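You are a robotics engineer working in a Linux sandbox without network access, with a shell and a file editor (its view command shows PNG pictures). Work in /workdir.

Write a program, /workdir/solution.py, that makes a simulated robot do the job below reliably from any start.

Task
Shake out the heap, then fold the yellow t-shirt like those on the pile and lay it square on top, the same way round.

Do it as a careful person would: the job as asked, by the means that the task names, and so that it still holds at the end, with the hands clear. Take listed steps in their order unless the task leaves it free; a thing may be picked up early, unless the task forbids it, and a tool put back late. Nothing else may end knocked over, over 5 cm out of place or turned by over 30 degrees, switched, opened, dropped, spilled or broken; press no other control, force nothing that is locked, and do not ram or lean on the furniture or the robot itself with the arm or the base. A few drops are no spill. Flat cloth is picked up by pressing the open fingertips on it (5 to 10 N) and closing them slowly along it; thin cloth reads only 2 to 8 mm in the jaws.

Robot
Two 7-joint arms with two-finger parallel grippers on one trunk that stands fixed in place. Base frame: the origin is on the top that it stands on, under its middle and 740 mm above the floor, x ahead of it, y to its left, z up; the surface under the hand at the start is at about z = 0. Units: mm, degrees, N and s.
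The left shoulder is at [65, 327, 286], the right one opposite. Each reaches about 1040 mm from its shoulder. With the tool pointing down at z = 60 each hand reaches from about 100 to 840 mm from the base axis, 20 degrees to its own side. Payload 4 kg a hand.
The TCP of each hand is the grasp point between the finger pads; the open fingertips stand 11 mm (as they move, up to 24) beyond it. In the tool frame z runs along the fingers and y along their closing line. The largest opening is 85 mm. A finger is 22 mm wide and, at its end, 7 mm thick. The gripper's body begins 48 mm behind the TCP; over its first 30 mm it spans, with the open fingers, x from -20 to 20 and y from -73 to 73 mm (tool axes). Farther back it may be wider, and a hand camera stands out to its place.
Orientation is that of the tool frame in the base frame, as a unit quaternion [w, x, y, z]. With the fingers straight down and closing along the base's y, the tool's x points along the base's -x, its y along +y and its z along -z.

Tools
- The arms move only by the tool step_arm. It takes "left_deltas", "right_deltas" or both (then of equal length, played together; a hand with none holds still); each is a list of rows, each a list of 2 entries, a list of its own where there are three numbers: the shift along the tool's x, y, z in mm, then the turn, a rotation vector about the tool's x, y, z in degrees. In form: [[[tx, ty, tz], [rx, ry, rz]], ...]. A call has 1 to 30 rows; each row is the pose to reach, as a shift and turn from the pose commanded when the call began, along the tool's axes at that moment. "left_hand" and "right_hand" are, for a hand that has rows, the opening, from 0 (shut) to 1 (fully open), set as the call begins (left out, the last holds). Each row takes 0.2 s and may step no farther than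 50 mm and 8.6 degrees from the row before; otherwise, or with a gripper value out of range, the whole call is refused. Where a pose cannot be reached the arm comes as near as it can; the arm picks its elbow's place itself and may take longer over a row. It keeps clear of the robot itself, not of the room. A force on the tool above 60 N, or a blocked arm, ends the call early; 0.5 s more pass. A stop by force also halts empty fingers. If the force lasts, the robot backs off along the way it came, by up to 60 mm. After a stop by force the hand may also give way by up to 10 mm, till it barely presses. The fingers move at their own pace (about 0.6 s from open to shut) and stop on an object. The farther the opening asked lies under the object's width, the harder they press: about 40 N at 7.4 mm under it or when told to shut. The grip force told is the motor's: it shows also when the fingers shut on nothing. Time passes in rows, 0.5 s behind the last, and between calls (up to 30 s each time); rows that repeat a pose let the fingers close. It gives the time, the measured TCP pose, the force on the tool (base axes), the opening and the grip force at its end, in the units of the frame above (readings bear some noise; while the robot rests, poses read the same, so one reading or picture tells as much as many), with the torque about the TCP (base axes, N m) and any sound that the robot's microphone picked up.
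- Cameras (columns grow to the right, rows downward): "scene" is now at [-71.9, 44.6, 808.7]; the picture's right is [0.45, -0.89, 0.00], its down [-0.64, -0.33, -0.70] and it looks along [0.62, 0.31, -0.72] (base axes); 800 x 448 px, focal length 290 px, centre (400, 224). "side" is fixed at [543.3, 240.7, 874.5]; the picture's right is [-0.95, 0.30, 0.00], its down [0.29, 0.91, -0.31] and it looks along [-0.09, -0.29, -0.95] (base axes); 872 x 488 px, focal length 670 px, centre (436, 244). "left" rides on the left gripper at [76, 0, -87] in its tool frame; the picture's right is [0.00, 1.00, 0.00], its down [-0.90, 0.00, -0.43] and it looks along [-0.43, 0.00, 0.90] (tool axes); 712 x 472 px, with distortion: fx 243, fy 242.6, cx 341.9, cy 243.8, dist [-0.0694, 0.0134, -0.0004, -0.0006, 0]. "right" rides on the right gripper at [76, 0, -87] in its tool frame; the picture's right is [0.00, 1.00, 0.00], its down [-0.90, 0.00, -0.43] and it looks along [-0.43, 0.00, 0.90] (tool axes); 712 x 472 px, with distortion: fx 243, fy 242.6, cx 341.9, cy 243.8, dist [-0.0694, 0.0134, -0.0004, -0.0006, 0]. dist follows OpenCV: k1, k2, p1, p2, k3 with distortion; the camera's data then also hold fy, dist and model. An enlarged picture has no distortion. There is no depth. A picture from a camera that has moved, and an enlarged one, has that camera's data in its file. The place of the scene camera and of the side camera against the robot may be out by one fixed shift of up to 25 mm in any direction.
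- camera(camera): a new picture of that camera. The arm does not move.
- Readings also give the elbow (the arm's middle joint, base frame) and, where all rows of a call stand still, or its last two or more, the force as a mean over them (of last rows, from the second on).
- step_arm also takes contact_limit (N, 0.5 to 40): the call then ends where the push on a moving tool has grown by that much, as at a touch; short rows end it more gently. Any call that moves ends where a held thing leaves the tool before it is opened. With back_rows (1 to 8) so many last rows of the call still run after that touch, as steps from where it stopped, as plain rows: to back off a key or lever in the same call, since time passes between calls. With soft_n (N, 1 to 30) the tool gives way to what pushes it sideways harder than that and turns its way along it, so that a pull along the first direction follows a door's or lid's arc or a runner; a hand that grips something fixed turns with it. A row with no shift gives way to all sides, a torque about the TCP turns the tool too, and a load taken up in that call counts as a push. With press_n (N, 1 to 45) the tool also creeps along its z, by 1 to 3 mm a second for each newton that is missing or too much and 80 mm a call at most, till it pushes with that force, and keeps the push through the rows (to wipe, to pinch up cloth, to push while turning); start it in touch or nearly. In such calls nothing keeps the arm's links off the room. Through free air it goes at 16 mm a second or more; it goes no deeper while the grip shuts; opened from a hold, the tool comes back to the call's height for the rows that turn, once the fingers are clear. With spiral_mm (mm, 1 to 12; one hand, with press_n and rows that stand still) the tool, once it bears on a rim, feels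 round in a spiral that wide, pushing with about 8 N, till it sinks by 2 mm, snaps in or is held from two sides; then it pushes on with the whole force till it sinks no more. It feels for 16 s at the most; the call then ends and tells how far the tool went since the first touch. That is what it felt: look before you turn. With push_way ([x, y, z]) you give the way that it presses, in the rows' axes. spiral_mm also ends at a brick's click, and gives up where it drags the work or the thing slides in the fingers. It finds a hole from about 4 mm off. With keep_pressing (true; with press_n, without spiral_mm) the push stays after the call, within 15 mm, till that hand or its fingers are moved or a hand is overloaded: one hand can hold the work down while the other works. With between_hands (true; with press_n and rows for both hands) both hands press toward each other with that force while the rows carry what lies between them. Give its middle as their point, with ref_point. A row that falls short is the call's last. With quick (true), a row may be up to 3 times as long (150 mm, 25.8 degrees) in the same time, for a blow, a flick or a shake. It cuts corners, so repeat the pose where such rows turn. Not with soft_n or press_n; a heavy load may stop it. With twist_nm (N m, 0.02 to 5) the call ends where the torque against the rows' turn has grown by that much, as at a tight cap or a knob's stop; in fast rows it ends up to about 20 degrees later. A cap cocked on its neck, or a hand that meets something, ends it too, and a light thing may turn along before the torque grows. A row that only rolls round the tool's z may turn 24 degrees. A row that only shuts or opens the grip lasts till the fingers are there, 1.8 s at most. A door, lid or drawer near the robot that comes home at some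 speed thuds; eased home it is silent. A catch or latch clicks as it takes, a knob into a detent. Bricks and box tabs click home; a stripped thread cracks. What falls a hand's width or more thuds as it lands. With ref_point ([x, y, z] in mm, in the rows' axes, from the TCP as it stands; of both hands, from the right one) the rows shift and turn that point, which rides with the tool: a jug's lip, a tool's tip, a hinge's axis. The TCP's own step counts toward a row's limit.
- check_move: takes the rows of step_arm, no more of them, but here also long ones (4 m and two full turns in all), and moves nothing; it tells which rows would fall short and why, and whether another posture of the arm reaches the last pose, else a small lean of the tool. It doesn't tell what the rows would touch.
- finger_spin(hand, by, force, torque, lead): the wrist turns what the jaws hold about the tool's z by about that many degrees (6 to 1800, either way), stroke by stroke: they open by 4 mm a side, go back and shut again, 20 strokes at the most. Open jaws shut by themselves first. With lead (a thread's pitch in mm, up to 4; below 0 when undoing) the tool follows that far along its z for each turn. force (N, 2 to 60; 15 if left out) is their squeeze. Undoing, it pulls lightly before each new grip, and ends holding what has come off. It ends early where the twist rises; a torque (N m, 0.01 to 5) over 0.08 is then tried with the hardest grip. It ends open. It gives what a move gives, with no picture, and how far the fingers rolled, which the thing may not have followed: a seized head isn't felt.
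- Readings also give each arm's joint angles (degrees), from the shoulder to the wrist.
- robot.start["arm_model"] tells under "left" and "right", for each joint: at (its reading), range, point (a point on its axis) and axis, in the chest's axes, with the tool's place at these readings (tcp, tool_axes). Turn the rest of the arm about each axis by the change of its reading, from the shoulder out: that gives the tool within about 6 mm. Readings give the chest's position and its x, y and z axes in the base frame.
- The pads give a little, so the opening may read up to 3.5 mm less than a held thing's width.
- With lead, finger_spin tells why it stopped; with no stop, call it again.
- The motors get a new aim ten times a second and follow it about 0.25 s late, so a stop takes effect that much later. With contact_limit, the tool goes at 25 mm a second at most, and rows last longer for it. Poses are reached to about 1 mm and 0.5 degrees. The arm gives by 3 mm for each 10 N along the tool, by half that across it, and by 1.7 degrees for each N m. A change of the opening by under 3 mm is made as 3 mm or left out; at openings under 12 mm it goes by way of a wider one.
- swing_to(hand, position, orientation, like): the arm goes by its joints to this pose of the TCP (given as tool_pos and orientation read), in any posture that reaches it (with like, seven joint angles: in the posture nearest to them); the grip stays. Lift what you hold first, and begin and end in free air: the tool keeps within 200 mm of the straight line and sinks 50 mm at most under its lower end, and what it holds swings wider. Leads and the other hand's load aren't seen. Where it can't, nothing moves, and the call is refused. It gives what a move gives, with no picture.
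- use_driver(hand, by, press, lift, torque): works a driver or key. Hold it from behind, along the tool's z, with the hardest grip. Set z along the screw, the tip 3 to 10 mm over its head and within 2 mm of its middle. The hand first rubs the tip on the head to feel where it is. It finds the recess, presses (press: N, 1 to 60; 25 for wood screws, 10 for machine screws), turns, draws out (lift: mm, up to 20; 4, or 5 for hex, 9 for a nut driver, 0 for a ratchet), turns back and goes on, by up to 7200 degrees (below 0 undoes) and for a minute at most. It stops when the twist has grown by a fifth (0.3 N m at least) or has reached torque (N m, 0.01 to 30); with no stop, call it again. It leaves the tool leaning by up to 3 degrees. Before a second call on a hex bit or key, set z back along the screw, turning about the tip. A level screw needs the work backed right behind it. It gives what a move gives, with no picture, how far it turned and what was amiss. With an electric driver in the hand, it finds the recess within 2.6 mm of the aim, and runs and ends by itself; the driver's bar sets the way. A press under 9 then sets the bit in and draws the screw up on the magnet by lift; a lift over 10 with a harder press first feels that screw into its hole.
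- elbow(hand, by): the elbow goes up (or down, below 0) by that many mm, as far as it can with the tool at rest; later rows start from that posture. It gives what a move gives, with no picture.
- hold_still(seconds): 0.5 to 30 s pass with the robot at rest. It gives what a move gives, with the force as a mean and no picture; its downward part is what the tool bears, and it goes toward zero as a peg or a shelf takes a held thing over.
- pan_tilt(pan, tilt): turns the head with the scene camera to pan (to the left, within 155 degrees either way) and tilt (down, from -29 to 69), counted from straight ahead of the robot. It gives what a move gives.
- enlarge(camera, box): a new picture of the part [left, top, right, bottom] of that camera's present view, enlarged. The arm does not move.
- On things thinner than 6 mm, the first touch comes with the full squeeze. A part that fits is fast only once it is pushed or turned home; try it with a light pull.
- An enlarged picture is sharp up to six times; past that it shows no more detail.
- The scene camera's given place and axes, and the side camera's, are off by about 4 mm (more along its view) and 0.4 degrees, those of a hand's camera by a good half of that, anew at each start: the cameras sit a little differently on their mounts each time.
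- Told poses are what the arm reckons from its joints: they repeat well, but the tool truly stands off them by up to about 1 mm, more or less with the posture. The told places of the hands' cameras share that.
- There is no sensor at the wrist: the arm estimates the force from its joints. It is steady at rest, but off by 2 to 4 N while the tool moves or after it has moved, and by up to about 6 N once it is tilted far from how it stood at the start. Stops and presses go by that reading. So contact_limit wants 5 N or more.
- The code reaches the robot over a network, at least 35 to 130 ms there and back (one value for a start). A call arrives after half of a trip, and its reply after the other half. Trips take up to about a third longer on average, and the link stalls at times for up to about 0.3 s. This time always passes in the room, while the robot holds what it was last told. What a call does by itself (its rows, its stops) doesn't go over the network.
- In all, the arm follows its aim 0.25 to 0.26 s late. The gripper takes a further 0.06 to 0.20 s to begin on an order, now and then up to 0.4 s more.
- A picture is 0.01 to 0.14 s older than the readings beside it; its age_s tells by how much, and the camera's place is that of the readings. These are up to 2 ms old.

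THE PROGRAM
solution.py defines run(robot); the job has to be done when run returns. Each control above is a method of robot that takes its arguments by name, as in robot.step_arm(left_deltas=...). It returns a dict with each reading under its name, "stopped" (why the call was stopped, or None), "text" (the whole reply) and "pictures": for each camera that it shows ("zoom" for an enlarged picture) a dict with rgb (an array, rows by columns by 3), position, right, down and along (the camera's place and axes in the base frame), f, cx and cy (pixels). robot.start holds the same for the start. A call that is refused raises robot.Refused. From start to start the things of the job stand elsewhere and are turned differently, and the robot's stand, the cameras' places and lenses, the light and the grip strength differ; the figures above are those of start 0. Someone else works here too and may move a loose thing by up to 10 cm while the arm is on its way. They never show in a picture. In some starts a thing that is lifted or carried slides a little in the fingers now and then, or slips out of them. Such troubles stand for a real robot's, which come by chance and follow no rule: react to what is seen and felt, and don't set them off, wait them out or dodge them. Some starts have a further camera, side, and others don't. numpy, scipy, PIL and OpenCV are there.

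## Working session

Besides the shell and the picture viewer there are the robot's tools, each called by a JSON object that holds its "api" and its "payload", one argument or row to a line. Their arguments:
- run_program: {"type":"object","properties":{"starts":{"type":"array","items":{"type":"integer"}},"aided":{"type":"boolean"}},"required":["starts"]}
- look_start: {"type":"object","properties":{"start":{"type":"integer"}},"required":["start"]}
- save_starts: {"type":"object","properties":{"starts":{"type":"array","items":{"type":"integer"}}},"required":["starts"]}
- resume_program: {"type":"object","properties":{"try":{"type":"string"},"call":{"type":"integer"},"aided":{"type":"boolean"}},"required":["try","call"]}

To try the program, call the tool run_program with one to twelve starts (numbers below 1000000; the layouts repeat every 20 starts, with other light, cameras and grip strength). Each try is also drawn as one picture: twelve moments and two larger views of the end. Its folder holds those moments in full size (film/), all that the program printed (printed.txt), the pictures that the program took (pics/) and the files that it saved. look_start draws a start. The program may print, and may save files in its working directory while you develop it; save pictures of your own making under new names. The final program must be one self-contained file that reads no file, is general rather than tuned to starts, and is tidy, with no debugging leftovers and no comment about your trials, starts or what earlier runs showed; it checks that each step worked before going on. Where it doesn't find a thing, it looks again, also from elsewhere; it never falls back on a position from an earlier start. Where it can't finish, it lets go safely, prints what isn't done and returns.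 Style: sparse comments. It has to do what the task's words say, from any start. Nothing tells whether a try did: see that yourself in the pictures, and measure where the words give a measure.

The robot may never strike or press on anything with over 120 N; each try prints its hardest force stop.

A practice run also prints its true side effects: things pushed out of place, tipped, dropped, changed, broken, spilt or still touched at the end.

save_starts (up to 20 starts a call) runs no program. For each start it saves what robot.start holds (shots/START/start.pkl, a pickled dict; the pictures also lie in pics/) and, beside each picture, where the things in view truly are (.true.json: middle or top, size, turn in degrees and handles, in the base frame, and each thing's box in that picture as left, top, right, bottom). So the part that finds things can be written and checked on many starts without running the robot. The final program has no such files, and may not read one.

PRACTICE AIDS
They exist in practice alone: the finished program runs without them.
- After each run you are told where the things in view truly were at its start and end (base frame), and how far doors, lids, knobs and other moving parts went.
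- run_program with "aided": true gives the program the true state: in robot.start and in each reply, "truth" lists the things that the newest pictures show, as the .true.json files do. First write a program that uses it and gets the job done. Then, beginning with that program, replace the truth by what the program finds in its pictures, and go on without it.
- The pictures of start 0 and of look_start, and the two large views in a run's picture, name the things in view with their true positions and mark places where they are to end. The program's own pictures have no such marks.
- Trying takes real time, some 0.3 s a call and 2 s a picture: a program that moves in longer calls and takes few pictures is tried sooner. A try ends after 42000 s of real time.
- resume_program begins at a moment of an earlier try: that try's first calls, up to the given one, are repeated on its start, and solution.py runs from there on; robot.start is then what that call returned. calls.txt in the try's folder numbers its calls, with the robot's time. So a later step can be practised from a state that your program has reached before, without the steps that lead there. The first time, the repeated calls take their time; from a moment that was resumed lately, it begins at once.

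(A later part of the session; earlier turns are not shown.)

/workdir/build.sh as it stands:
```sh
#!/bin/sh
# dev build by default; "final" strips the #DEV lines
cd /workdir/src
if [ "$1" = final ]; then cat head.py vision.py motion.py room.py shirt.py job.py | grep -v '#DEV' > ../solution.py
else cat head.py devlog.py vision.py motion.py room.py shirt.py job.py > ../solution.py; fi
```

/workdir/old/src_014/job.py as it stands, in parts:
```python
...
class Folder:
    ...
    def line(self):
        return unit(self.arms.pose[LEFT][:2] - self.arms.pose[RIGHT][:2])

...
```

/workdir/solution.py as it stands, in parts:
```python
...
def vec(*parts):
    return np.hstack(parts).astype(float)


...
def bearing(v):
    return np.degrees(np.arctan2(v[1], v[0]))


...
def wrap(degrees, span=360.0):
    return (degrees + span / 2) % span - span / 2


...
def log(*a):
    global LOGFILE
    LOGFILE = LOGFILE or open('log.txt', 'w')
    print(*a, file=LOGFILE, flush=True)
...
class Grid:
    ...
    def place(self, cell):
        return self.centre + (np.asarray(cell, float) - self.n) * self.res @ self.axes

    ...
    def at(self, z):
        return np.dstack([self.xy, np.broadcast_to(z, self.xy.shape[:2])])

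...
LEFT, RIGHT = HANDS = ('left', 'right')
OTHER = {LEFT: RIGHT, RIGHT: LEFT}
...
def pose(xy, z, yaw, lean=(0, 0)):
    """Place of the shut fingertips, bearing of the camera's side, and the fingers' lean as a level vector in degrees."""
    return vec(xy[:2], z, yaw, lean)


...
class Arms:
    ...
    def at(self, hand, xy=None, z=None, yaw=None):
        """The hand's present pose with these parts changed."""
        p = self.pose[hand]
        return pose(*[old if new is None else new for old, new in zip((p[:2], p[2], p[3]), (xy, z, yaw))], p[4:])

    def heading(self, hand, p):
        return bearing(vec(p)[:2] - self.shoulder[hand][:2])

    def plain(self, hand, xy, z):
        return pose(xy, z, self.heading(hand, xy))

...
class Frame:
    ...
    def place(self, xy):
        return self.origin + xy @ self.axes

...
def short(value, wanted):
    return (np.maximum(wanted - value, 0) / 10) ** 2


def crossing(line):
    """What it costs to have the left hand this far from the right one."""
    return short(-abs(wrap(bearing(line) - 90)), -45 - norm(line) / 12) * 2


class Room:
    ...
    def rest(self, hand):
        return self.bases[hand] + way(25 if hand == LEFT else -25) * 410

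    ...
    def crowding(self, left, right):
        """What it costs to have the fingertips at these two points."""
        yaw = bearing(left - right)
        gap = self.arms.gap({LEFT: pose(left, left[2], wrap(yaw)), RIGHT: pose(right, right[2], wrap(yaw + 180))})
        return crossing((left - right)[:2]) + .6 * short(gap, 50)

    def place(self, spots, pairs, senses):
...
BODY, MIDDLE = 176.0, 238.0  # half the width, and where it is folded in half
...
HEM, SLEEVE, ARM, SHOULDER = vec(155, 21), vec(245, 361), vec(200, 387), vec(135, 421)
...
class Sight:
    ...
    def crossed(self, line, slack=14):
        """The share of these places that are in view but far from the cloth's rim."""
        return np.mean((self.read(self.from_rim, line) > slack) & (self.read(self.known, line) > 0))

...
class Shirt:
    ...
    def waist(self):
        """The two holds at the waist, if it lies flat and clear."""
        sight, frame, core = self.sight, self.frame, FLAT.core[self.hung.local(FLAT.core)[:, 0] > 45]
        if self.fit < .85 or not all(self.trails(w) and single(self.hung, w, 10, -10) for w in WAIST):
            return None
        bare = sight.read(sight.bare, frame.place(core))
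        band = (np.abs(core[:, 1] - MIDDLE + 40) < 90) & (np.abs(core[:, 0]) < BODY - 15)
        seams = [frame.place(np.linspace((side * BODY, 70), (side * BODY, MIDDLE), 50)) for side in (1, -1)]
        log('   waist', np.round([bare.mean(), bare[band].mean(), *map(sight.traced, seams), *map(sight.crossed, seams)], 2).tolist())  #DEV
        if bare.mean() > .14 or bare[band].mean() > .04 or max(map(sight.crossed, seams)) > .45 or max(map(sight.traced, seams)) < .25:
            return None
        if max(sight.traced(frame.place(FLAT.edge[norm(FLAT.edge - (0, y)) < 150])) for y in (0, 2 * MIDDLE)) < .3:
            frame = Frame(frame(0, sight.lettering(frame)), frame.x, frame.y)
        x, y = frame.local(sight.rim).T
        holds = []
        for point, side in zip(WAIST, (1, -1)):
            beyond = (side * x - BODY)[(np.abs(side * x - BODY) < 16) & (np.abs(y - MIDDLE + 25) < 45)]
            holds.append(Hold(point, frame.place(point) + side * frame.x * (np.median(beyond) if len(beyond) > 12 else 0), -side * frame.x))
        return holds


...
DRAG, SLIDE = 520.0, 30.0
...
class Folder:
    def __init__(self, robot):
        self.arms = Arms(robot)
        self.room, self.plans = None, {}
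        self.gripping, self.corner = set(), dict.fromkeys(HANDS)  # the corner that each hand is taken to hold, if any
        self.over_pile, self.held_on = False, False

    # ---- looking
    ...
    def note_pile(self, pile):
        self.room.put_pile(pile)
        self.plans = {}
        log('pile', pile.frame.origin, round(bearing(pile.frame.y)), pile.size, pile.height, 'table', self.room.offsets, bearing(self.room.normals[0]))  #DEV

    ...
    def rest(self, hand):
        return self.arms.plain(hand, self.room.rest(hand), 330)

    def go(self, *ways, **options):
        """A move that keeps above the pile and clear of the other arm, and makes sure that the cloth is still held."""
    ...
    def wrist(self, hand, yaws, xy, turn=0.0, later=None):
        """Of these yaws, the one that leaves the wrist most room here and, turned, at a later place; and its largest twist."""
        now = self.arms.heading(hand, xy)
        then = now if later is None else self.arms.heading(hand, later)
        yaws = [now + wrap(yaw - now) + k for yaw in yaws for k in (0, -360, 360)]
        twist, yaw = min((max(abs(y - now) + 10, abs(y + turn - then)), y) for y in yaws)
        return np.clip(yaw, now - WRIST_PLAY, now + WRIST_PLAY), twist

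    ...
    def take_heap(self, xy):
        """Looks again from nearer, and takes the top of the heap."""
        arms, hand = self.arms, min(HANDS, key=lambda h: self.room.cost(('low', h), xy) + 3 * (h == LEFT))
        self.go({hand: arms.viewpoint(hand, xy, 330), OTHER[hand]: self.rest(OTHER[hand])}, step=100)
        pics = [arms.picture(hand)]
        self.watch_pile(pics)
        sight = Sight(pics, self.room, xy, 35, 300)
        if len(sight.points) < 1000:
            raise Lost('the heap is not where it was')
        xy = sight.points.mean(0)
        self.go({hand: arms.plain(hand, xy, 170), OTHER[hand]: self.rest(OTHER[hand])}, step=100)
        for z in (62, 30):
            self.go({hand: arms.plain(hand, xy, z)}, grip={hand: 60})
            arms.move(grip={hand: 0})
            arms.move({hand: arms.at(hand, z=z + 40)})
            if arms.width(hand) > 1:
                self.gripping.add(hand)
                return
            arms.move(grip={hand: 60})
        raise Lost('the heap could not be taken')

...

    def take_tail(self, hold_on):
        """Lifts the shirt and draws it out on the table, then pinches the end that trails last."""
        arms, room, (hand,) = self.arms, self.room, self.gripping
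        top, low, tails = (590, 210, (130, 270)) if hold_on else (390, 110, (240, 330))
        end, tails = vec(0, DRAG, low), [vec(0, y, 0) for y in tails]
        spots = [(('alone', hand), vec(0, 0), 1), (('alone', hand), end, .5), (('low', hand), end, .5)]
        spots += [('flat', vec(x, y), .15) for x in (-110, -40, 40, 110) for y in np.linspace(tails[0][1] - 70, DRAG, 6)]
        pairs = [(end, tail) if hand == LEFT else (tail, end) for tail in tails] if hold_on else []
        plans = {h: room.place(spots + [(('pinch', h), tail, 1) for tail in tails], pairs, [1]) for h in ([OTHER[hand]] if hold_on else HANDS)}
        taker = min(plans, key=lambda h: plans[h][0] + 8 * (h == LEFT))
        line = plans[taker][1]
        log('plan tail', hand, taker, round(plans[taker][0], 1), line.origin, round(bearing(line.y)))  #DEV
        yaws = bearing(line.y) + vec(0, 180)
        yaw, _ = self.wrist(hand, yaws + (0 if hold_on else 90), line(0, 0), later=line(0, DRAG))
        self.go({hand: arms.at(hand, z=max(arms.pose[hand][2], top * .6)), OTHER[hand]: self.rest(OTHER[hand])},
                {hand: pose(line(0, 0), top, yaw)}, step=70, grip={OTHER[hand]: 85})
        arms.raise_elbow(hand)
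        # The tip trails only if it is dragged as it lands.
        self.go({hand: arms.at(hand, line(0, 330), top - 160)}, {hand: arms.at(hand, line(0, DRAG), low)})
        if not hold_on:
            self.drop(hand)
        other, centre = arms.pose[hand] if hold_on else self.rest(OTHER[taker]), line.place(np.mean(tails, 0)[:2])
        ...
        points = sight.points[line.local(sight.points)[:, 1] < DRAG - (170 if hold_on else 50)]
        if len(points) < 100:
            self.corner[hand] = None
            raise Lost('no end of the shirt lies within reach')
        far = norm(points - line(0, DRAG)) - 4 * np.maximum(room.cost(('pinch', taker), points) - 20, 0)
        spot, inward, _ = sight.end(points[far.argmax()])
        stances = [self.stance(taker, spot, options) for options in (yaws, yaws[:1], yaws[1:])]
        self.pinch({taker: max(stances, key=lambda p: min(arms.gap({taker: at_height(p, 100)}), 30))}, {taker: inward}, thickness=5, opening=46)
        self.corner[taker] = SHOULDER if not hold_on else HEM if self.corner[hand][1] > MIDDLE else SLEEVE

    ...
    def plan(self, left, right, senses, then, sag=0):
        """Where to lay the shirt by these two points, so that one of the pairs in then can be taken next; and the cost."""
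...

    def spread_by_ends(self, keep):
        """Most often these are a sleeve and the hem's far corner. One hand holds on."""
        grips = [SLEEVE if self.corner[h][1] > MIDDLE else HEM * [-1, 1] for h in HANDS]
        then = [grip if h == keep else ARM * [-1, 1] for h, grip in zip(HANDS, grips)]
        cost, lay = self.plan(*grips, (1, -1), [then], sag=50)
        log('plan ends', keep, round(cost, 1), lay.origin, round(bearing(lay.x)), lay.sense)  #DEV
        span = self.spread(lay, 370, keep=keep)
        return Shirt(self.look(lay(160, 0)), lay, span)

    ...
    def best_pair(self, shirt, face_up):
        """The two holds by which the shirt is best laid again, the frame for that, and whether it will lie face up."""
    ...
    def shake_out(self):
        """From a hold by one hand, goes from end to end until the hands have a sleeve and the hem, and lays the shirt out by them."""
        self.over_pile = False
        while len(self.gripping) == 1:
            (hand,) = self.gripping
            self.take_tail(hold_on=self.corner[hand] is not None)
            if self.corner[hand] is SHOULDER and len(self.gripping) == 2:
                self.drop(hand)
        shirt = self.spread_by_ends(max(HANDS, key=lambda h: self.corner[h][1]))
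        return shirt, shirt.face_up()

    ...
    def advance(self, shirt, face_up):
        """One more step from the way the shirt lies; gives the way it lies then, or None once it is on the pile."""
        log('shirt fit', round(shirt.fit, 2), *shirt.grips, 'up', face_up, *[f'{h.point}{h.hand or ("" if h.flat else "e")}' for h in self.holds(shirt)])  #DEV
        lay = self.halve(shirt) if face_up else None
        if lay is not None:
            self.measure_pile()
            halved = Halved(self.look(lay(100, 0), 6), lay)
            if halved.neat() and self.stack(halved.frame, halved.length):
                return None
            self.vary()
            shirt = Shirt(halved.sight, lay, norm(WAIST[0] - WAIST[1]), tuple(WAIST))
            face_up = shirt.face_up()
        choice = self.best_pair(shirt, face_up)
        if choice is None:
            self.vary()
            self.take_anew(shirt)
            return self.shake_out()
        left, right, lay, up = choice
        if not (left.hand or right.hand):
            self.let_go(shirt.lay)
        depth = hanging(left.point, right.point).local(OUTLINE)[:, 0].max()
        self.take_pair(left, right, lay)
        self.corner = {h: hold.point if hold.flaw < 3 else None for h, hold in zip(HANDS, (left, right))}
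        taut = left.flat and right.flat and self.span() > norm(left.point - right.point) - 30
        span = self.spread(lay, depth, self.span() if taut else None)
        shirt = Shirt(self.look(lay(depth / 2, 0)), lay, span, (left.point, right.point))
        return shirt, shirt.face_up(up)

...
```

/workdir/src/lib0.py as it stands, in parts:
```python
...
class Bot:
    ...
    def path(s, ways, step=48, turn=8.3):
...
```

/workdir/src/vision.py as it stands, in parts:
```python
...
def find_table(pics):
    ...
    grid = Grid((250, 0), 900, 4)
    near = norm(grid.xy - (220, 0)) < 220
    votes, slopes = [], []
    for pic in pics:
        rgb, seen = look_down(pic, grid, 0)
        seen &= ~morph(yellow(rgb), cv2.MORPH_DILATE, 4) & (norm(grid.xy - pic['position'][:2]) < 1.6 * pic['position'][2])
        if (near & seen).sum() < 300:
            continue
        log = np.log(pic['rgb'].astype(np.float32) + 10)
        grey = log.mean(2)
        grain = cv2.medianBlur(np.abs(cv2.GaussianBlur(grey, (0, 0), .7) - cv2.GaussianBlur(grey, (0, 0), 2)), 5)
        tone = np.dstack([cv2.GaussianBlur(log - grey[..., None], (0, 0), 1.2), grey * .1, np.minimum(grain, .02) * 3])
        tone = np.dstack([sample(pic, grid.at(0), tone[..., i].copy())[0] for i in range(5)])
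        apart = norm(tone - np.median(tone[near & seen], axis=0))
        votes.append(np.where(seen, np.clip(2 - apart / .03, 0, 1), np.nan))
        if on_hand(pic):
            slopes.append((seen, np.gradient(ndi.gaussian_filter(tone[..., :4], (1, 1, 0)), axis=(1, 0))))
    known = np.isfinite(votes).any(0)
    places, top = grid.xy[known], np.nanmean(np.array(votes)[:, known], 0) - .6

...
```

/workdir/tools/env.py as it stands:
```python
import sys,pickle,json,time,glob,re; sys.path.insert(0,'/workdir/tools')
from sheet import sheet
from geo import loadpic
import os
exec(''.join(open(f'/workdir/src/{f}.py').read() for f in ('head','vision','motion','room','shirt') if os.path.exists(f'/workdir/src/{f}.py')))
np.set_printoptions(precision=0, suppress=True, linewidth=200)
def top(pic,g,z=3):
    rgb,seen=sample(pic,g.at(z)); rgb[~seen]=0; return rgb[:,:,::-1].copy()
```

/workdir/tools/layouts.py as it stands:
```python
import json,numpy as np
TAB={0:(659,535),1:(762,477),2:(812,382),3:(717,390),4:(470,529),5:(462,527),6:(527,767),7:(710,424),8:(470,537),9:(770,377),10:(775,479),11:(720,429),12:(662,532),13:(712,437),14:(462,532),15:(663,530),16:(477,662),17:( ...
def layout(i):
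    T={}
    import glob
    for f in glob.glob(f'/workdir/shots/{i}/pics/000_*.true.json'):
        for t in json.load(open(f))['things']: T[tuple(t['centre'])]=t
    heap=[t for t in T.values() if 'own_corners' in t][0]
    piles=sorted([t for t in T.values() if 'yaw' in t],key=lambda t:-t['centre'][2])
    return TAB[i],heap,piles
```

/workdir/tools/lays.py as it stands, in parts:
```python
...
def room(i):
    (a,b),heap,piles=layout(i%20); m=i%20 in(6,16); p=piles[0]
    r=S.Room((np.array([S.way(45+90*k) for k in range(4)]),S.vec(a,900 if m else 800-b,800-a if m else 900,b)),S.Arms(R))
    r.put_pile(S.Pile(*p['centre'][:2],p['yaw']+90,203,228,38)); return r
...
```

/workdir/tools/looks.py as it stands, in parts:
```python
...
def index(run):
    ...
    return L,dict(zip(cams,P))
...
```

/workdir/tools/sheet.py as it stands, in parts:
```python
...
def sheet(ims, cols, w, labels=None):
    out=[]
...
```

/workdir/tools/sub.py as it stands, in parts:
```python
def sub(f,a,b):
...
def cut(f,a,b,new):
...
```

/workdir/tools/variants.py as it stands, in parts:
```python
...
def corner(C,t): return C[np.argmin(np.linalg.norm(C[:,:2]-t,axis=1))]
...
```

View /tmp/s.png

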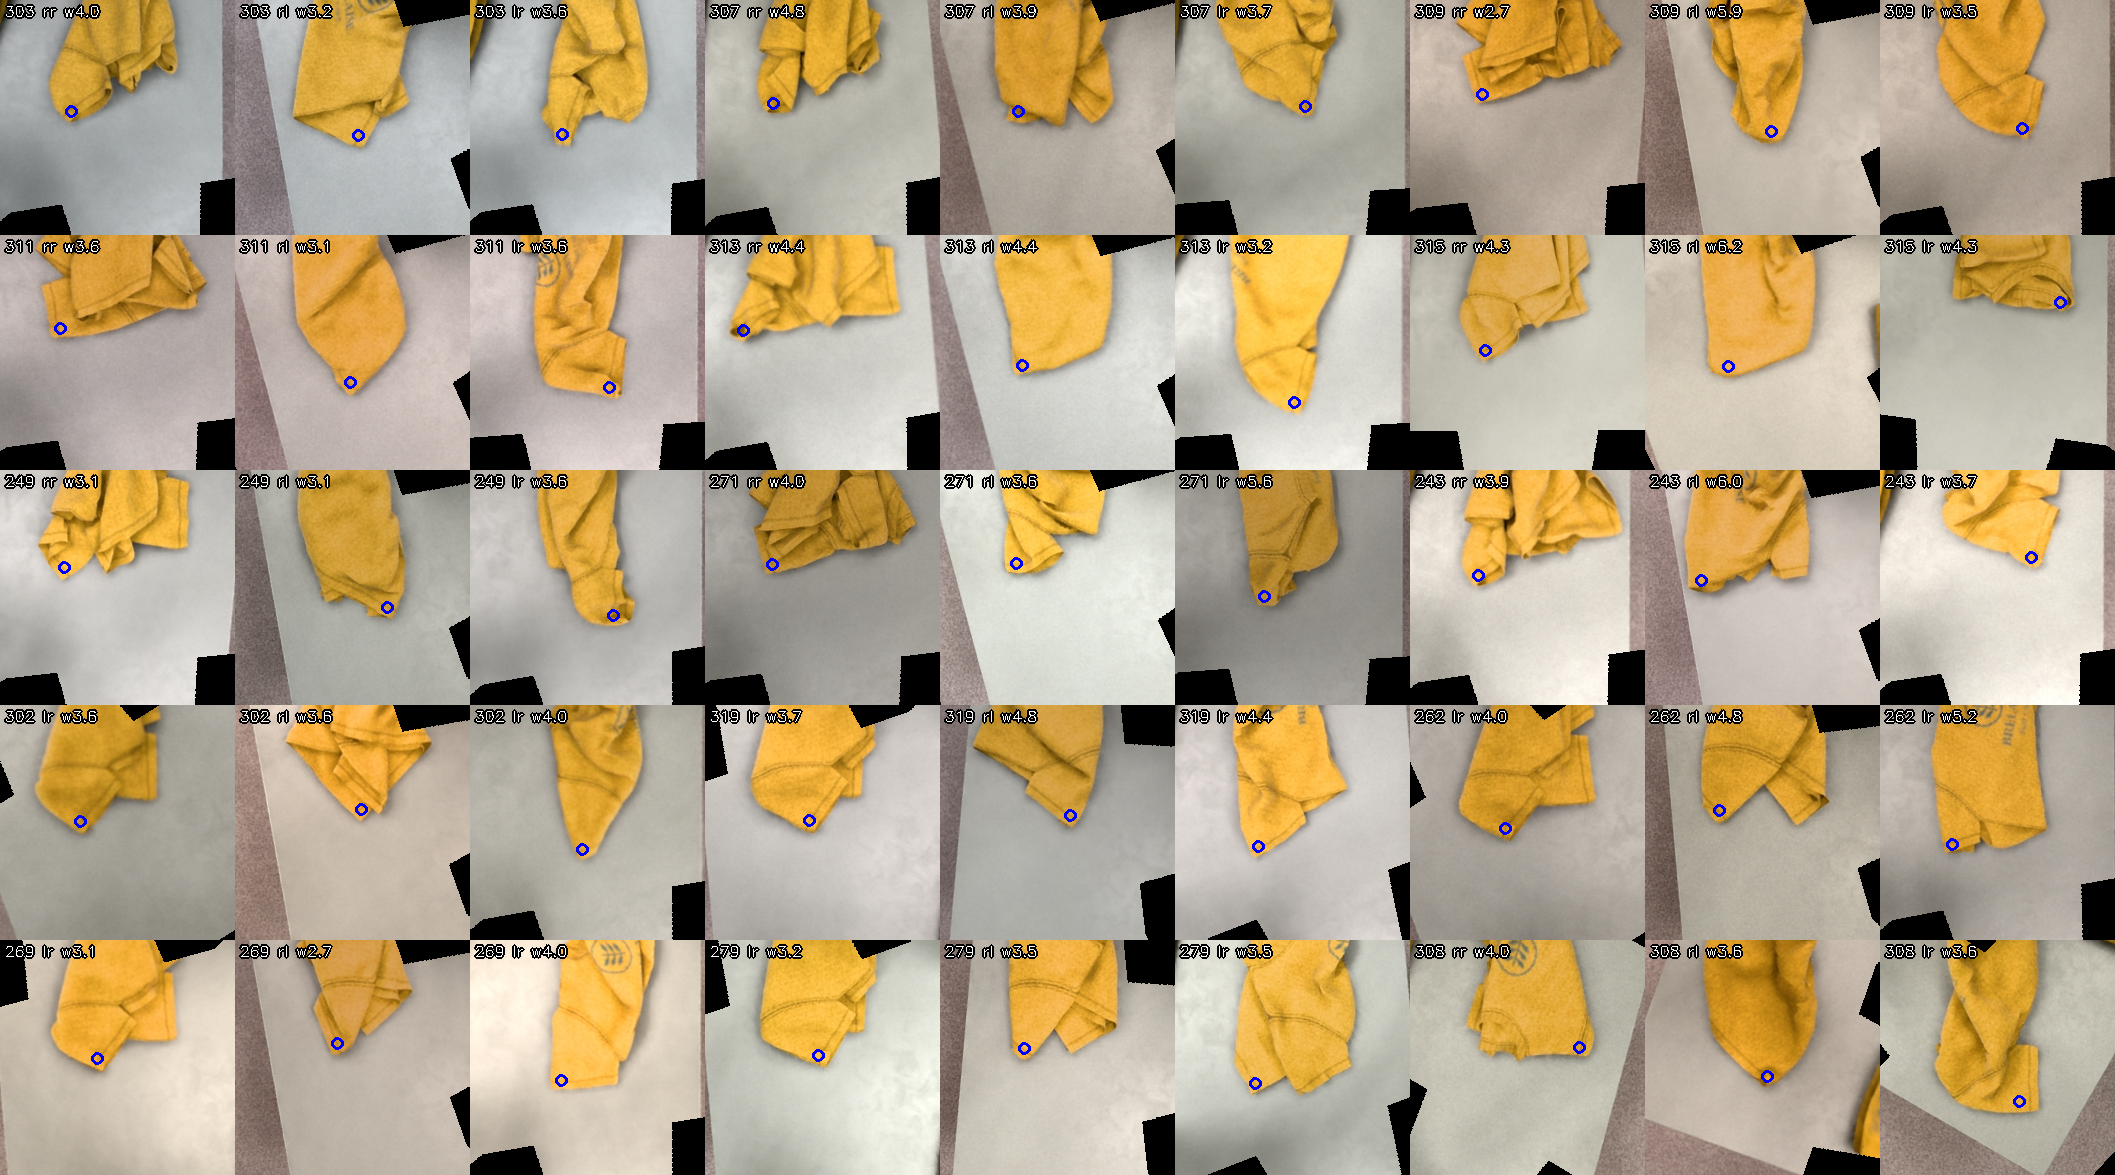

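```bash
cd /workdir && for r in 020_start303 020_start307 020_start309 020_start311 020_start313 020_start315 020_start308 020_start312 020_start314 020_start304 021_start321 021_start330 021_start338 021_start336 021_start339 021_start322; do echo $r $(grep -m1 "plan tail" runs/$r/log.txt) $(grep -E "take_heap" runs/$r/log.txt | tail -1 | grep -oE "[LR]\[[^]]*\]|w[0-9.]+|q\[[^]]*\]") $(grep -E "take_tail" runs/$r/log.txt | head -2 | tail -1 | grep -oE "q\[[^]]*\]"); done
```

```text
020_start303 plan tail right right 0.0 [ 140. -150.] 45 R[541. 199. 126.] w4.7 q[ 46. 66. -10. 29. 10. 82. -3.] q[ 48. 66. -14. 28. 13. 85. 81.]
020_start307 plan tail right right 0.0 [ 140. -160.] 40 R[527. 261. 126.] w6.0 q[ 49. 67. -13. 28. 13. 75. -3.] q[ 43. 66. -16. 28. 15. 87. 80.]
020_start309 plan tail right right 0.0 [ 140. -150.] 50 R[514. 320. 125.] w5.5 q[ 51. 68. -17. 29. 17. 67. -5.] q[ 50. 66. -19. 28. 18. 84. 81.]
020_start311 plan tail right right 0.0 [ 140. -170.] 45 R[530. 272. 125.] w4.4 q[ 49. 67. -13. 29. 12. 73. -3.] q[ 46. 65. -14. 30. 13. 86. 82.]
020_start313 plan tail right right 0.0 [ 140. -160.] 40 R[557. 189. 124.] w5.3 q[ 44. 66. -10. 29. 9. 82. -2.] q[ 44. 66. -12. 27. 11. 88. 80.]
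020_start315 plan tail right right 0.0 [ 190. -220.] 40 R[584. 94. 126.] w5.1 q[36. 60. -8. 41. 8. 79. -3.] q[38. 64. -8. 30. 7. 86. 88.]
020_start308 plan tail right right 0.1 [ 210. -410.] 60 R[482. -52. 126.] w6.5 q[ 24. 38. -16. 89. 12. 54. -10.] q[ 30. 44. -21. 78. 16. 62. -84.]
020_start312 plan tail right right 0.0 [680. 0.] -170 R[566. 165. 124.] w4.8 q[ 42. 66. -10. 28. 10. 84. -3.] q[ 41. 13. -28. 133. 11. 36. 22.]
020_start314 plan tail right right 0.1 [ 210. -420.] 60 R[470. -61. 127.] w5.1 q[ 19. 38. -23. 92. 17. 54. -14.] q[ 27. 44. -25. 79. 20. 62. -86.]
020_start304 plan tail right right 0.1 [ 220. -390.] 60 R[466. -48. 126.] w7.1 q[ 24. 37. -17. 92. 12. 53. -10.] q[ 33. 46. -20. 72. 16. 64. -84.]
021_start321 plan tail right right 0.0 [ 240. -350.] 85 R[657. 200. 123.] w8.4 q[ 40. 68. -10. 27. 10. 68. -2.] q[ 52. 44. -24. 79. 19. 62. -84.]
021_start330 plan tail right right 0.0 [ 230. -370.] 85 R[652. 168. 123.] w6.8 q[ 37. 66. -14. 31. 14. 69. -4.] q[ 48. 43. -32. 84. 24. 60. -90.]
021_start338 plan tail right right 0.0 [ 230. -280.] 80 R[494. 256. 126.] w5.2 q[ 51. 67. -13. 27. 12. 81. -3.] q[ 58. 52. -17. 60. 14. 70. -83.]
021_start336 plan tail right right 0.5 [560. 230.] -140 R[ 227. -513. 126.] w5.2 q[-22. 11. 30. 137. -10. 34. 12.] q[ 46. 44. -11. 29. 9. 79. 79.]
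021_start339 plan tail left right 0.0 [590. 380.] -140 L[554. 319. 126.] w6.1 q[ 4. 36. 3. 92. -2. 52. 2.] q[ 44. 18. -26. 125. 13. 39. -29.]
021_start322 plan tail left right 0.0 [640. 310.] -155 L[636. 299. 126.] w6.8 q[ 3. 45. -1. 73. 1. 62. -1.] q[ 38. 14. -32. 133. 12. 36. -14.]
```

```bash
cd /workdir && sed -n '/plan tail left right 17.6/,+10p' runs/021_start337/log.txt | cut -c1-200; python - <<'EOF'
import sys; sys.path[:0]=['/workdir','/workdir/tools']
from cases import *; import cv2,glob; from sheet import sheet
run='021_start337'; L,P=index(run); i=next(i for i,l in enumerate(L) if l.startswith('plan tail left right 17.6'))
ns=[P[j] for j in range(i,i+9) if j in P]
ims=[cv2.resize(pic(run,n)['rgb'][...,::-1],(712,420)) for n in ns]
cv2.imwrite('/tmp/s.png',sheet(ims,2,712,ns))
EOF
```

```text
plan tail left right 17.6 [ 450. -310.] 95
  #47 t=87.3 shake_out/take_tail 17 L[ 439. -292.  606.] F[-0. -2. -1.] w3.2 q[ 54.  31. -13.  30.  10.  69.  24.] R[ 432. -503.  353.] F[-2. -1.  1.] w85.2 q[-14.  13.  15.  83.  -4.  84.   4.]  
  #48 camera side
  #49 t=91.1 shake_out/take_tail 15 L[402. 208. 233.] F[0. 1. 0.] w3.2 q[ 12.  13.  -9. 107.   2.  61.  63.]  
  #50 camera side
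  #51 t=93.1 shake_out/take_tail 6 L[405. 208. 234.] F[-1. -0. -1.] w3.2 q[ 12.  13.  -9. 106.   2.  61.  63.] R[ 382. -139.  303.] F[ 1. -2. -0.] w85.2 q[ 17.   2. -14. 106.   1.  60.  -1.]  
  #52 camera side
  #53 camera right
   sight 3 [ 433. -111.]
LOST no end of the shirt lies within reach
  #54 t=95.0 work/recover 2 L[405. 208. 303.] F[-1.  0. -1.] w3.2 q[12.  9. -9. 97.  2. 74. 64.] R[ 385. -140.  304.] F[ 0. -2. -1.] w85.2 q[ 16.   2. -14. 106.   0.  59.   0.]  
```

View /tmp/s.png

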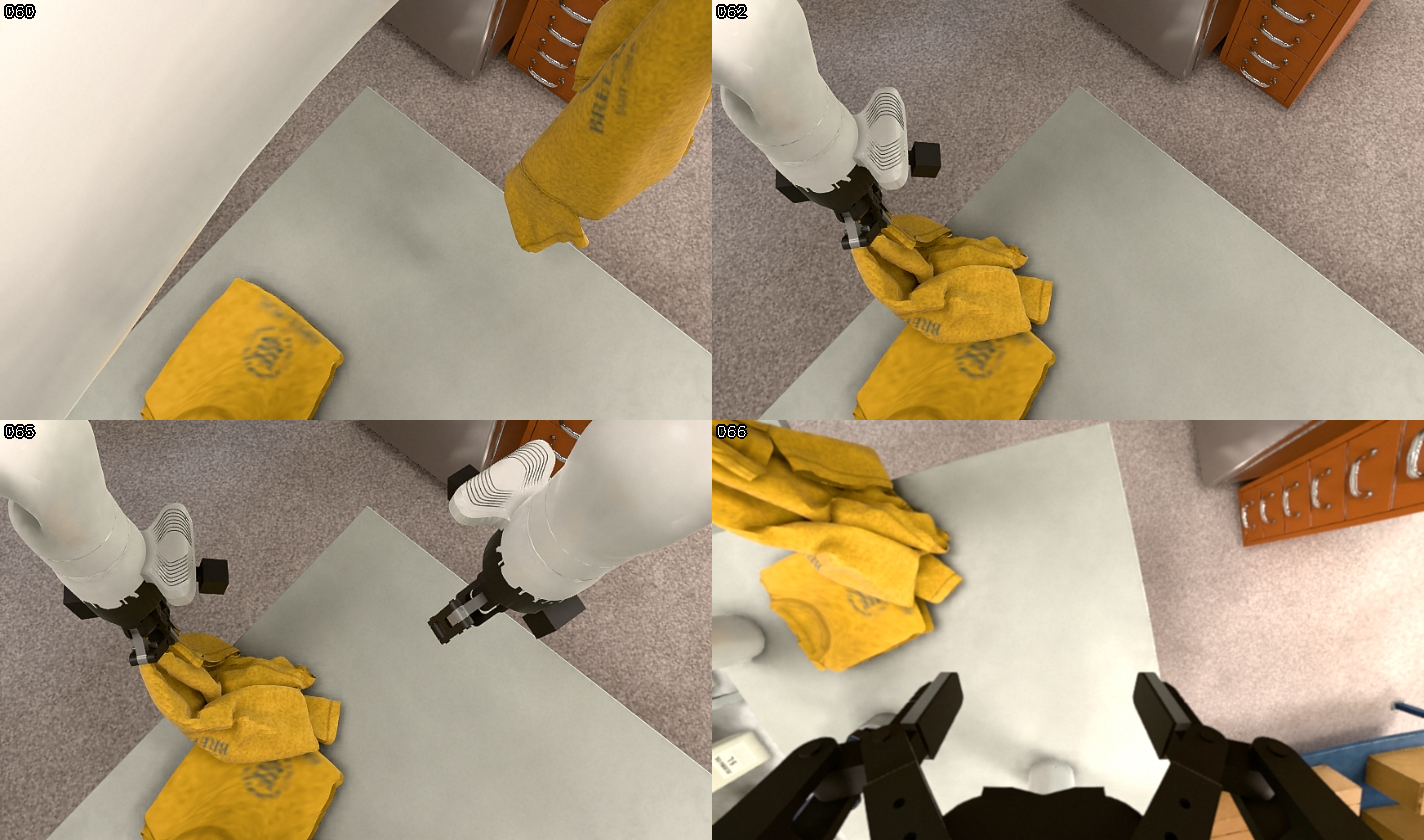

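```bash
cd /workdir && cat tools/t_table.py; ls runs | cut -c1-3 | uniq -c
```

```text
exec(open('tools/env.py').read())
from layouts import *
for d in sorted(glob.glob('runs/00[56]_*')):
    fs=sorted(glob.glob(f'{d}/pics/*.png')); fs=[f for f in fs if '/000_' not in f]
    pics=[loadpic(f[:-4]) for f in fs]; i=int(d.split('start')[1])%20
    t=time.time(); N,o=find_table(pics)
    print(d,TAB[i],round(bearing(N[0]),1),o,'err',o[0]-TAB[i][0],o[3]-TAB[i][1],round(time.time()-t,1))
      1 002
      4 003
     12 004
     10 005
      6 006
      6 007
      1 008
      1 009
      1 010
      6 011
      4 012
      2 013
      6 014
      3 015
     12 016
     12 017
     12 018
     12 019
     12 020
     12 021
```

```bash
cd /workdir && sed -i "s/log = np.log(pic\['rgb'\]/levels = np.log(pic['rgb']/; s/grey = log.mean(2)/grey = levels.mean(2)/; s/cv2.GaussianBlur(log - grey/cv2.GaussianBlur(levels - grey/" src/vision.py && ./build.sh && time python tools/t_table2.py 021 020
```

```text
020_start302 45 [814. 422. 552. 382.] err 2 0 [18.  8.  0. 22.] vs 17 4.9s
020_start303 45 [706. 418. 540. 380.] err -10 -10 [16.  7.  0. 17.] vs 19 5.0s
020_start304 45 [460. 274. 624. 526.] err -10 -2 [25.  7.  0. 24.] vs 26 5.0s
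020_start307 45 [710. 374. 484. 430.] err -0 6 [18. 11.  0. 27.] vs 27 5.1s
020_start308 45 [460. 272. 532. 530.] err -10 -8 [25. 15.  0. 28.] vs 30 5.1s
020_start309 45 [760. 422. 516. 380.] err -10 2 [19.  9.  0. 26.] vs 16 5.0s
020_start311 45 [710. 370. 588. 428.] err -10 -2 [15. 11.  0. 20.] vs 22 5.2s
020_start312 45 [662. 272. 640. 530.] err -0 -2 [18. 20.  0. 28.] vs 23 5.2s
020_start313 45 [710. 368. 492. 430.] err -2 -6 [15.  8.  0. 24.] vs 24 5.2s
020_start314 45 [464. 272. 528. 530.] err 2 -2 [24. 11.  0. 28.] vs 27 5.0s
020_start315 45 [664. 272. 708. 526.] err 2 -4 [18. 12.  0. 21.] vs 20 4.7s
020_start319 45 [814. 728. 500. 332.] err -0 -0 [19.  0.  0. 23.] vs 15 5.1s
021_start320 45 [658. 272. 536. 526.] err -0 -8 [20.  8.  0. 28.] vs 19 4.9s
021_start321 45 [760. 320. 508. 478.] err -2 2 [17. 10.  0. 22.] vs 18 5.0s
021_start322 45 [808. 424. 496. 380.] err -4 -2 [11.  6.  0. 20.] vs 16 4.9s
021_start325 45 [460. 278. 704. 524.] err -2 -4 [20. 10.  0. 27.] vs 28 4.6s
021_start326 45 [518. 664. 280. 758.] err -10 -10 [13.  0. 53. 21.] vs 39 4.9s
021_start330 45 [764. 326. 588. 476.] err -12 -4 [16.  8.  0. 24.] vs 17 4.8s
021_start336 45 [466. 484. 332. 656.] err -10 -6 [14.  0. 18. 23.] vs 23 5.0s
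021_start337 45 [464. 274. 628. 530.] err 2 -8 [23.  6.  0. 24.] vs 21 4.8s
021_start338 45 [712. 416. 380. 386.] err 4 4 [17.  7.  0. 22.] vs 21 4.8s
021_start339 45 [808. 464. 488. 332.] err -6 -0 [17.  0.  0. 23.] vs 13 4.7s
021_start342 45 [812. 422. 552. 380.] err -0 -2 [17.  9.  0. 23.] vs 16 5.2s
021_start359 45 [808. 556. 448. 338.] err -6 6 [16.  0.  0. 22.] vs 15 4.8s
real	1m0.854s
user	1m49.151s
sys	0m10.351s
```

```bash
cd /workdir && python tools/t_table2.py 005 006 014 016 017 018 019 > /tmp/tab.txt 2>&1; wc -l /tmp/tab.txt; grep '<<<<' /tmp/tab.txt; cat tools/sub.py; cat tools/plans2.py | head -30
```

```text
70 /tmp/tab.txt
005_start9 45 [754. 422. 560. 380.] err -16 2 [17. 13.  0. 24.] vs 20 5.2s <<<<
017_start230 45 [760. 302. 500. 482.] err -14 2 [15.  7.  0. 19.] vs 19 5.6s <<<<
018_start250 45 [760. 320. 532. 478.] err -14 -0 [12. 10.  0. 20.] vs 17 5.7s <<<<
019_start270 45 [760. 322. 616. 478.] err -14 -0 [10.  9.  0. 23.] vs 17 5.9s <<<<
019_start290 45 [760. 322. 548. 478.] err -14 -0 [17.  5.  0. 26.] vs 20 4.8s <<<<
def sub(f,a,b):
    f='/workdir/src/'+f+'.py'; s=open(f).read(); assert s.count(a)==1,(f,a,s.count(a)); open(f,'w').write(s.replace(a,b))
def cut(f,a,b,new):
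    f='/workdir/src/'+f+'.py'; s=open(f).read(); i=s.index(a); j=s.index(b,i); open(f,'w').write(s[:i]+new+s[j:])
import sys,time,numpy as np,cv2; sys.path[:0]=['/workdir','/workdir/tools']
import solution as S
from lays import room,R
from sheet import sheet
import os; os.chdir('/tmp'); S.log=lambda *a:None
ims=[]; M=np.array([-1,1]); k=.27
for i in map(int,sys.argv[1:] or range(20)):
  F=S.Folder(R); F.room=room(i); F.note_pile(F.room.pile); P=F.room.pile
  px=lambda p:np.round(np.c_[170-np.atleast_2d(p)[:,1]*k*.9,260-np.atleast_2d(p)[:,0]*k*.9]).astype(np.int32)
  g=np.stack(np.meshgrid(np.arange(340),np.arange(280)),-1); xy=np.dstack([(260-g[...,1])/k/.9,(170-g[...,0])/k/.9])
  im=np.full((280,340,3),60,np.uint8); im[F.room.inside(xy)>0]=230; im[P.distance(xy)<0]=(40,190,240)
  cv2.line(im,*map(tuple,px([P.frame(0,0),P.frame(0,115)])),(0,0,0),2)
  for b in(*F.room.bases.values(),(0,0)): cv2.circle(im,tuple(px(b)[0]),12,(90,90,90),-1)
  W=S.WAIST; then=[(W[0],W[1]),(W[1],W[0])]; txt=''
  def draw(l,r,c,f,col):
      global txt
      txt+=f' {c:.0f}'
      if f:
          o=S.hanging(l,r).local(S.OUTLINE); o[:,0]=abs(o[:,0])-19; cv2.polylines(im,[px(f.place(o))],True,col,1)
          for s,cc in((1,(0,160,0)),(-1,(160,0,160))): cv2.circle(im,tuple(px(f(0,s*S.norm(l-r)/2))[0]),3,cc,-1)
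  l,r=S.ARM,S.ARM*M
  draw(l,r,*F.plan(l,r,[1,-1],then),(0,0,255))
  l,r=S.HEM*M,S.SLEEVE
  draw(l,r,*F.plan(l,r,(1,-1),[[S.ARM*M,r]],sag=50),(255,0,0))
  cv2.putText(im,f'{i}: '+txt,(4,18),0,.55,(255,255,255),2); ims.append(im)
cv2.imwrite('/workdir/v/plans.png',sheet(ims[:30],5,340))
```

```bash
cd /workdir && cp solution.py /tmp/sol_old.py && cat > /tmp/e.py <<'EOF'
import sys; sys.path.insert(0,'/workdir/tools')
from sub import *
sub('room','''        """What it costs to have the fingertips at these two points."""
        yaw = bearing(left - right)
        gap = self.arms.gap({LEFT: pose(left, left[2], wrap(yaw)), RIGHT: pose(right, right[2], wrap(yaw + 180))})
        return crossing((left - right)[:2]) + .6 * short(gap, 50)
''','''        """What it costs to have the fingertips at these two points, coming from above."""
        yaw = bearing(left - right)
        gaps = [self.arms.gap({LEFT: pose(left, z, wrap(yaw)), RIGHT: pose(right, z, wrap(yaw + 180))}) for z in (left[2], max(left[2], 200))]
        return crossing((left - right)[:2]) + .6 * short(gaps[0], 50) + 100 * (min(gaps) < 10)
''')
cut('job','    def take_tail(self, hold_on):','        plans = {h: room.place(','''    def take_tail(self):
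        """Lifts the shirt and draws it out on the table, then pinches the end that trails last."""
        arms, room, (hand,) = self.arms, self.room, self.gripping
        known = self.corner[hand]
        # Taking the end with the same hand changes which of them gets the sleeve.
        keep = hand if known is None or known[1] > MIDDLE else OTHER[hand]
        hold_on = known is not None and self.plan_ends(keep)[0] < self.plan_ends(OTHER[keep])[0] + 20
        takers = HANDS if known is None else [OTHER[hand] if hold_on else hand]
        top, low, tails = (390, 110, (240, 330)) if known is None else (590, 210, (130, 270))
        end, tails = vec(0, DRAG, low), [vec(0, y, 0) for y in tails]
        spots = [(('alone', hand), vec(0, 0), 1), (('alone', hand), end, .5), (('low', hand), end, .5)]
        spots += [('flat', vec(x, y), .15) for x in (-110, -40, 40, 110) for y in np.linspace(tails[0][1] - 70, DRAG, 6)]
        pairs = [(end, tail) if hand == LEFT else (tail, end) for tail in tails] if hold_on else []
''')
sub('job',"for h in ([OTHER[hand]] if hold_on else HANDS)}","for h in takers}")
sub('job',"self.wrist(hand, yaws + (0 if hold_on else 90), line(0, 0)","self.wrist(hand, yaws[:1] - 90 if known is None else yaws, line(0, 0)")
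sub('job',"SHOULDER if not hold_on else HEM if self.corner[hand][1] > MIDDLE else SLEEVE","SHOULDER if known is None else HEM if known[1] > MIDDLE else SLEEVE")
cut('job','    def spread_by_ends(self, keep):','        log(\'plan ends\'','''    def plan_ends(self, keep):
        """The lay by a sleeve, which this hand keeps for the next one, and by the hem's far corner."""
        grips = [SLEEVE if h == keep else HEM * [-1, 1] for h in HANDS]
        return self.plan(*grips, (1, -1), [[SLEEVE if h == keep else ARM * [-1, 1] for h in HANDS]], sag=50)

    def spread_by_ends(self, keep):
        cost, lay = self.plan_ends(keep)
''')
sub('job',"self.take_tail(hold_on=self.corner[hand] is not None)","self.take_tail()")
sub('job','''        self.over_pile = False
        while len''','''        self.over_pile, self.lays = False, 0
        while len''')
sub('job',"        self.over_pile, self.held_on = False, False\n","        self.over_pile, self.held_on, self.lays = False, False, 0\n")
sub('job',"        choice = self.best_pair(shirt, face_up)\n","        self.lays += 1\n        choice = self.best_pair(shirt, face_up) if self.lays <= 3 else None\n")
sub('job','''        self.go({hand: arms.plain(hand, xy, 170), OTHER[hand]: self.rest(OTHER[hand])}, step=100)
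        for z in (62, 30):
            self.go({hand: arms.plain(hand, xy, z)}, grip={hand: 60})
''','''        self.go({hand: pose(xy, 170, arms.heading(RIGHT, xy)), OTHER[hand]: self.rest(OTHER[hand])}, step=100)
        for z in (62, 30):
            self.go({hand: arms.at(hand, z=z)}, grip={hand: 60})
''')
sub('shirt',"max(map(sight.crossed, seams)) > .45","max(sight.crossed(seam, 26) for seam in seams) > .45")
sub('shirt',"*map(sight.crossed, seams)], 2)","*map(sight.crossed, seams), *[sight.crossed(s, 26) for s in seams]], 2)")
sub('shirt',"(np.abs(side * x - BODY) < 16)","(np.abs(side * x - BODY) < 22)")
EOF
python /tmp/e.py; ./build.sh; cat > /tmp/t.py <<'EOF'
import sys,time,numpy as np,os; os.environ['OMP_NUM_THREADS']='1'; sys.path[:0]=['/workdir','/workdir/tools','/tmp']
import solution as S, sol_old as O, lays
os.chdir('/tmp'); S.log=O.log=lambda *a:None
M=np.array([-1,1])
for i in range(20):
  out=[]
  for X in (O,S):
    lays.S=X; F=X.Folder(lays.R); F.room=lays.room(i); F.note_pile(F.room.pile); W=X.WAIST; then=[(W[0],W[1]),(W[1],W[0])]
    if i==2: print([round(F.room.crowding(X.vec(*l,0),X.vec(*r,0)),1) for l,r in (((612,480),(335,360)),((550,526),(270,334)),((625,475),(340,370)))])
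    c=[F.plan(l,r,[s],then)[0] for l,r in((X.ARM,X.ARM*M),(X.ARM,X.SLEEVE*M),(X.HEM,X.HEM*M)) for s in(1,-1)]
    c+=[F.plan(*[X.SLEEVE if h==k else X.HEM*M for h in X.HANDS],(1,-1),[[X.SLEEVE if h==k else X.ARM*M for h in X.HANDS]],sag=50)[0] for k in X.HANDS]
    out.append(np.round(c).astype(int).tolist())
  print(i,*out,'DIFF'*(out[0]!=out[1]),flush=True)
EOF
python /tmp/t.py
```

```text
0 [0, 1, 0, 1, 1, 4, 1, 0] [0, 1, 0, 1, 1, 4, 1, 0] 
1 [1, 2, 2, 2, 3, 5, 6, 1] [1, 2, 2, 2, 3, 5, 6, 1] 
[np.float64(1.0), np.float64(4.7), np.float64(1.6)]
[np.float64(101.0), np.float64(104.7), np.float64(101.6)]
2 [4, 3, 4, 2, 4, 8, 4, 1] [4, 3, 4, 2, 4, 8, 4, 1] 
3 [7, 9, 6, 10, 9, 21, 20, 5] [7, 9, 6, 10, 9, 21, 20, 5] 
4 [10, 29, 8, 29, 19, 54, 7, 8] [10, 29, 8, 29, 19, 54, 7, 8] 
5 [14, 33, 12, 36, 21, 57, 37, 15] [14, 33, 12, 36, 21, 57, 37, 15] 
6 [7, 27, 8, 28, 15, 36, 4, 1] [7, 27, 8, 28, 15, 36, 4, 1] 
7 [4, 6, 5, 6, 6, 18, 19, 6] [4, 6, 5, 6, 6, 18, 19, 6] 
8 [5, 22, 5, 27, 10, 34, 16, 8] [5, 22, 5, 27, 10, 34, 16, 8] 
9 [6, 10, 6, 7, 8, 9, 17, 4] [6, 10, 6, 7, 8, 9, 17, 4] 
10 [1, 4, 2, 5, 3, 11, 6, 3] [1, 4, 2, 5, 3, 11, 6, 3] 
11 [3, 3, 3, 3, 4, 7, 10, 3] [3, 3, 3, 3, 4, 7, 10, 3] 
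12 [1, 5, 1, 5, 5, 15, 1, 1] [1, 5, 1, 5, 5, 15, 1, 1] 
13 [3, 4, 4, 4, 5, 13, 14, 6] [3, 4, 4, 4, 5, 13, 14, 6] 
14 [12, 32, 11, 33, 21, 58, 37, 14] [12, 32, 11, 33, 21, 58, 37, 14] 
15 [1, 2, 1, 2, 2, 11, 1, 1] [1, 2, 1, 2, 2, 11, 1, 1] 
16 [44, 61, 40, 70, 47, 56, 14, 36] [44, 61, 40, 70, 47, 56, 14, 36] 
17 [14, 33, 12, 34, 18, 57, 44, 11] [14, 33, 12, 34, 18, 57, 44, 11] 
18 [9, 26, 9, 26, 13, 23, 34, 7] [9, 26, 9, 26, 13, 23, 34, 7] 
19 [7, 11, 6, 7, 12, 17, 14, 5] [7, 11, 6, 7, 12, 17, 14, 5] 
```

```bash
cd /workdir && wc -l src/*.py solution.py && grep -n "plan ends" runs/021_start336/log.txt | head; ls runs | tail -15; ls tools
```

```text
    38 src/devlog.py
    13 src/e2.py
    96 src/e3.py
    21 src/e4.py
    30 src/expbase.py
    39 src/head.py
   675 src/job.py
    83 src/lib0.py
   244 src/motion.py
   202 src/room.py
   269 src/shirt.py
   151 src/vision.py
    33 src/xh.py
    33 src/xh2.py
    42 src/xk.py
    43 src/xq.py
    98 src/xt.py
  1618 solution.py
  3728 total
68:plan ends right 42.0 [190. 130.] -10 1.0
020_start314
020_start315
020_start319
021_start320
021_start321
021_start322
021_start325
021_start326
021_start330
021_start336
021_start337
021_start338
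021_start339
021_start342
021_start359
allsim.sh
brief.sh
cases.pkl
cases.py
coll.py
crease.py
crop.py
drift.py
emu.py
ends.py
env.py
final.py
fits.py
fitview.py
geo.py
heights.py
landing.py
layouts.py
lays.py
look1.py
looks.py
mock.py
packets.py
plans.py
plans2.py
reach.py
sheet.py
shots.py
sim.py
simx.py
story.sh
sub.py
t_lay.py
t_mock.py
t_pile.py
t_table.py
t_table2.py
tables.pkl
tails.py
tails2.py
tops.py
tuckfilm.py
variants.py
```

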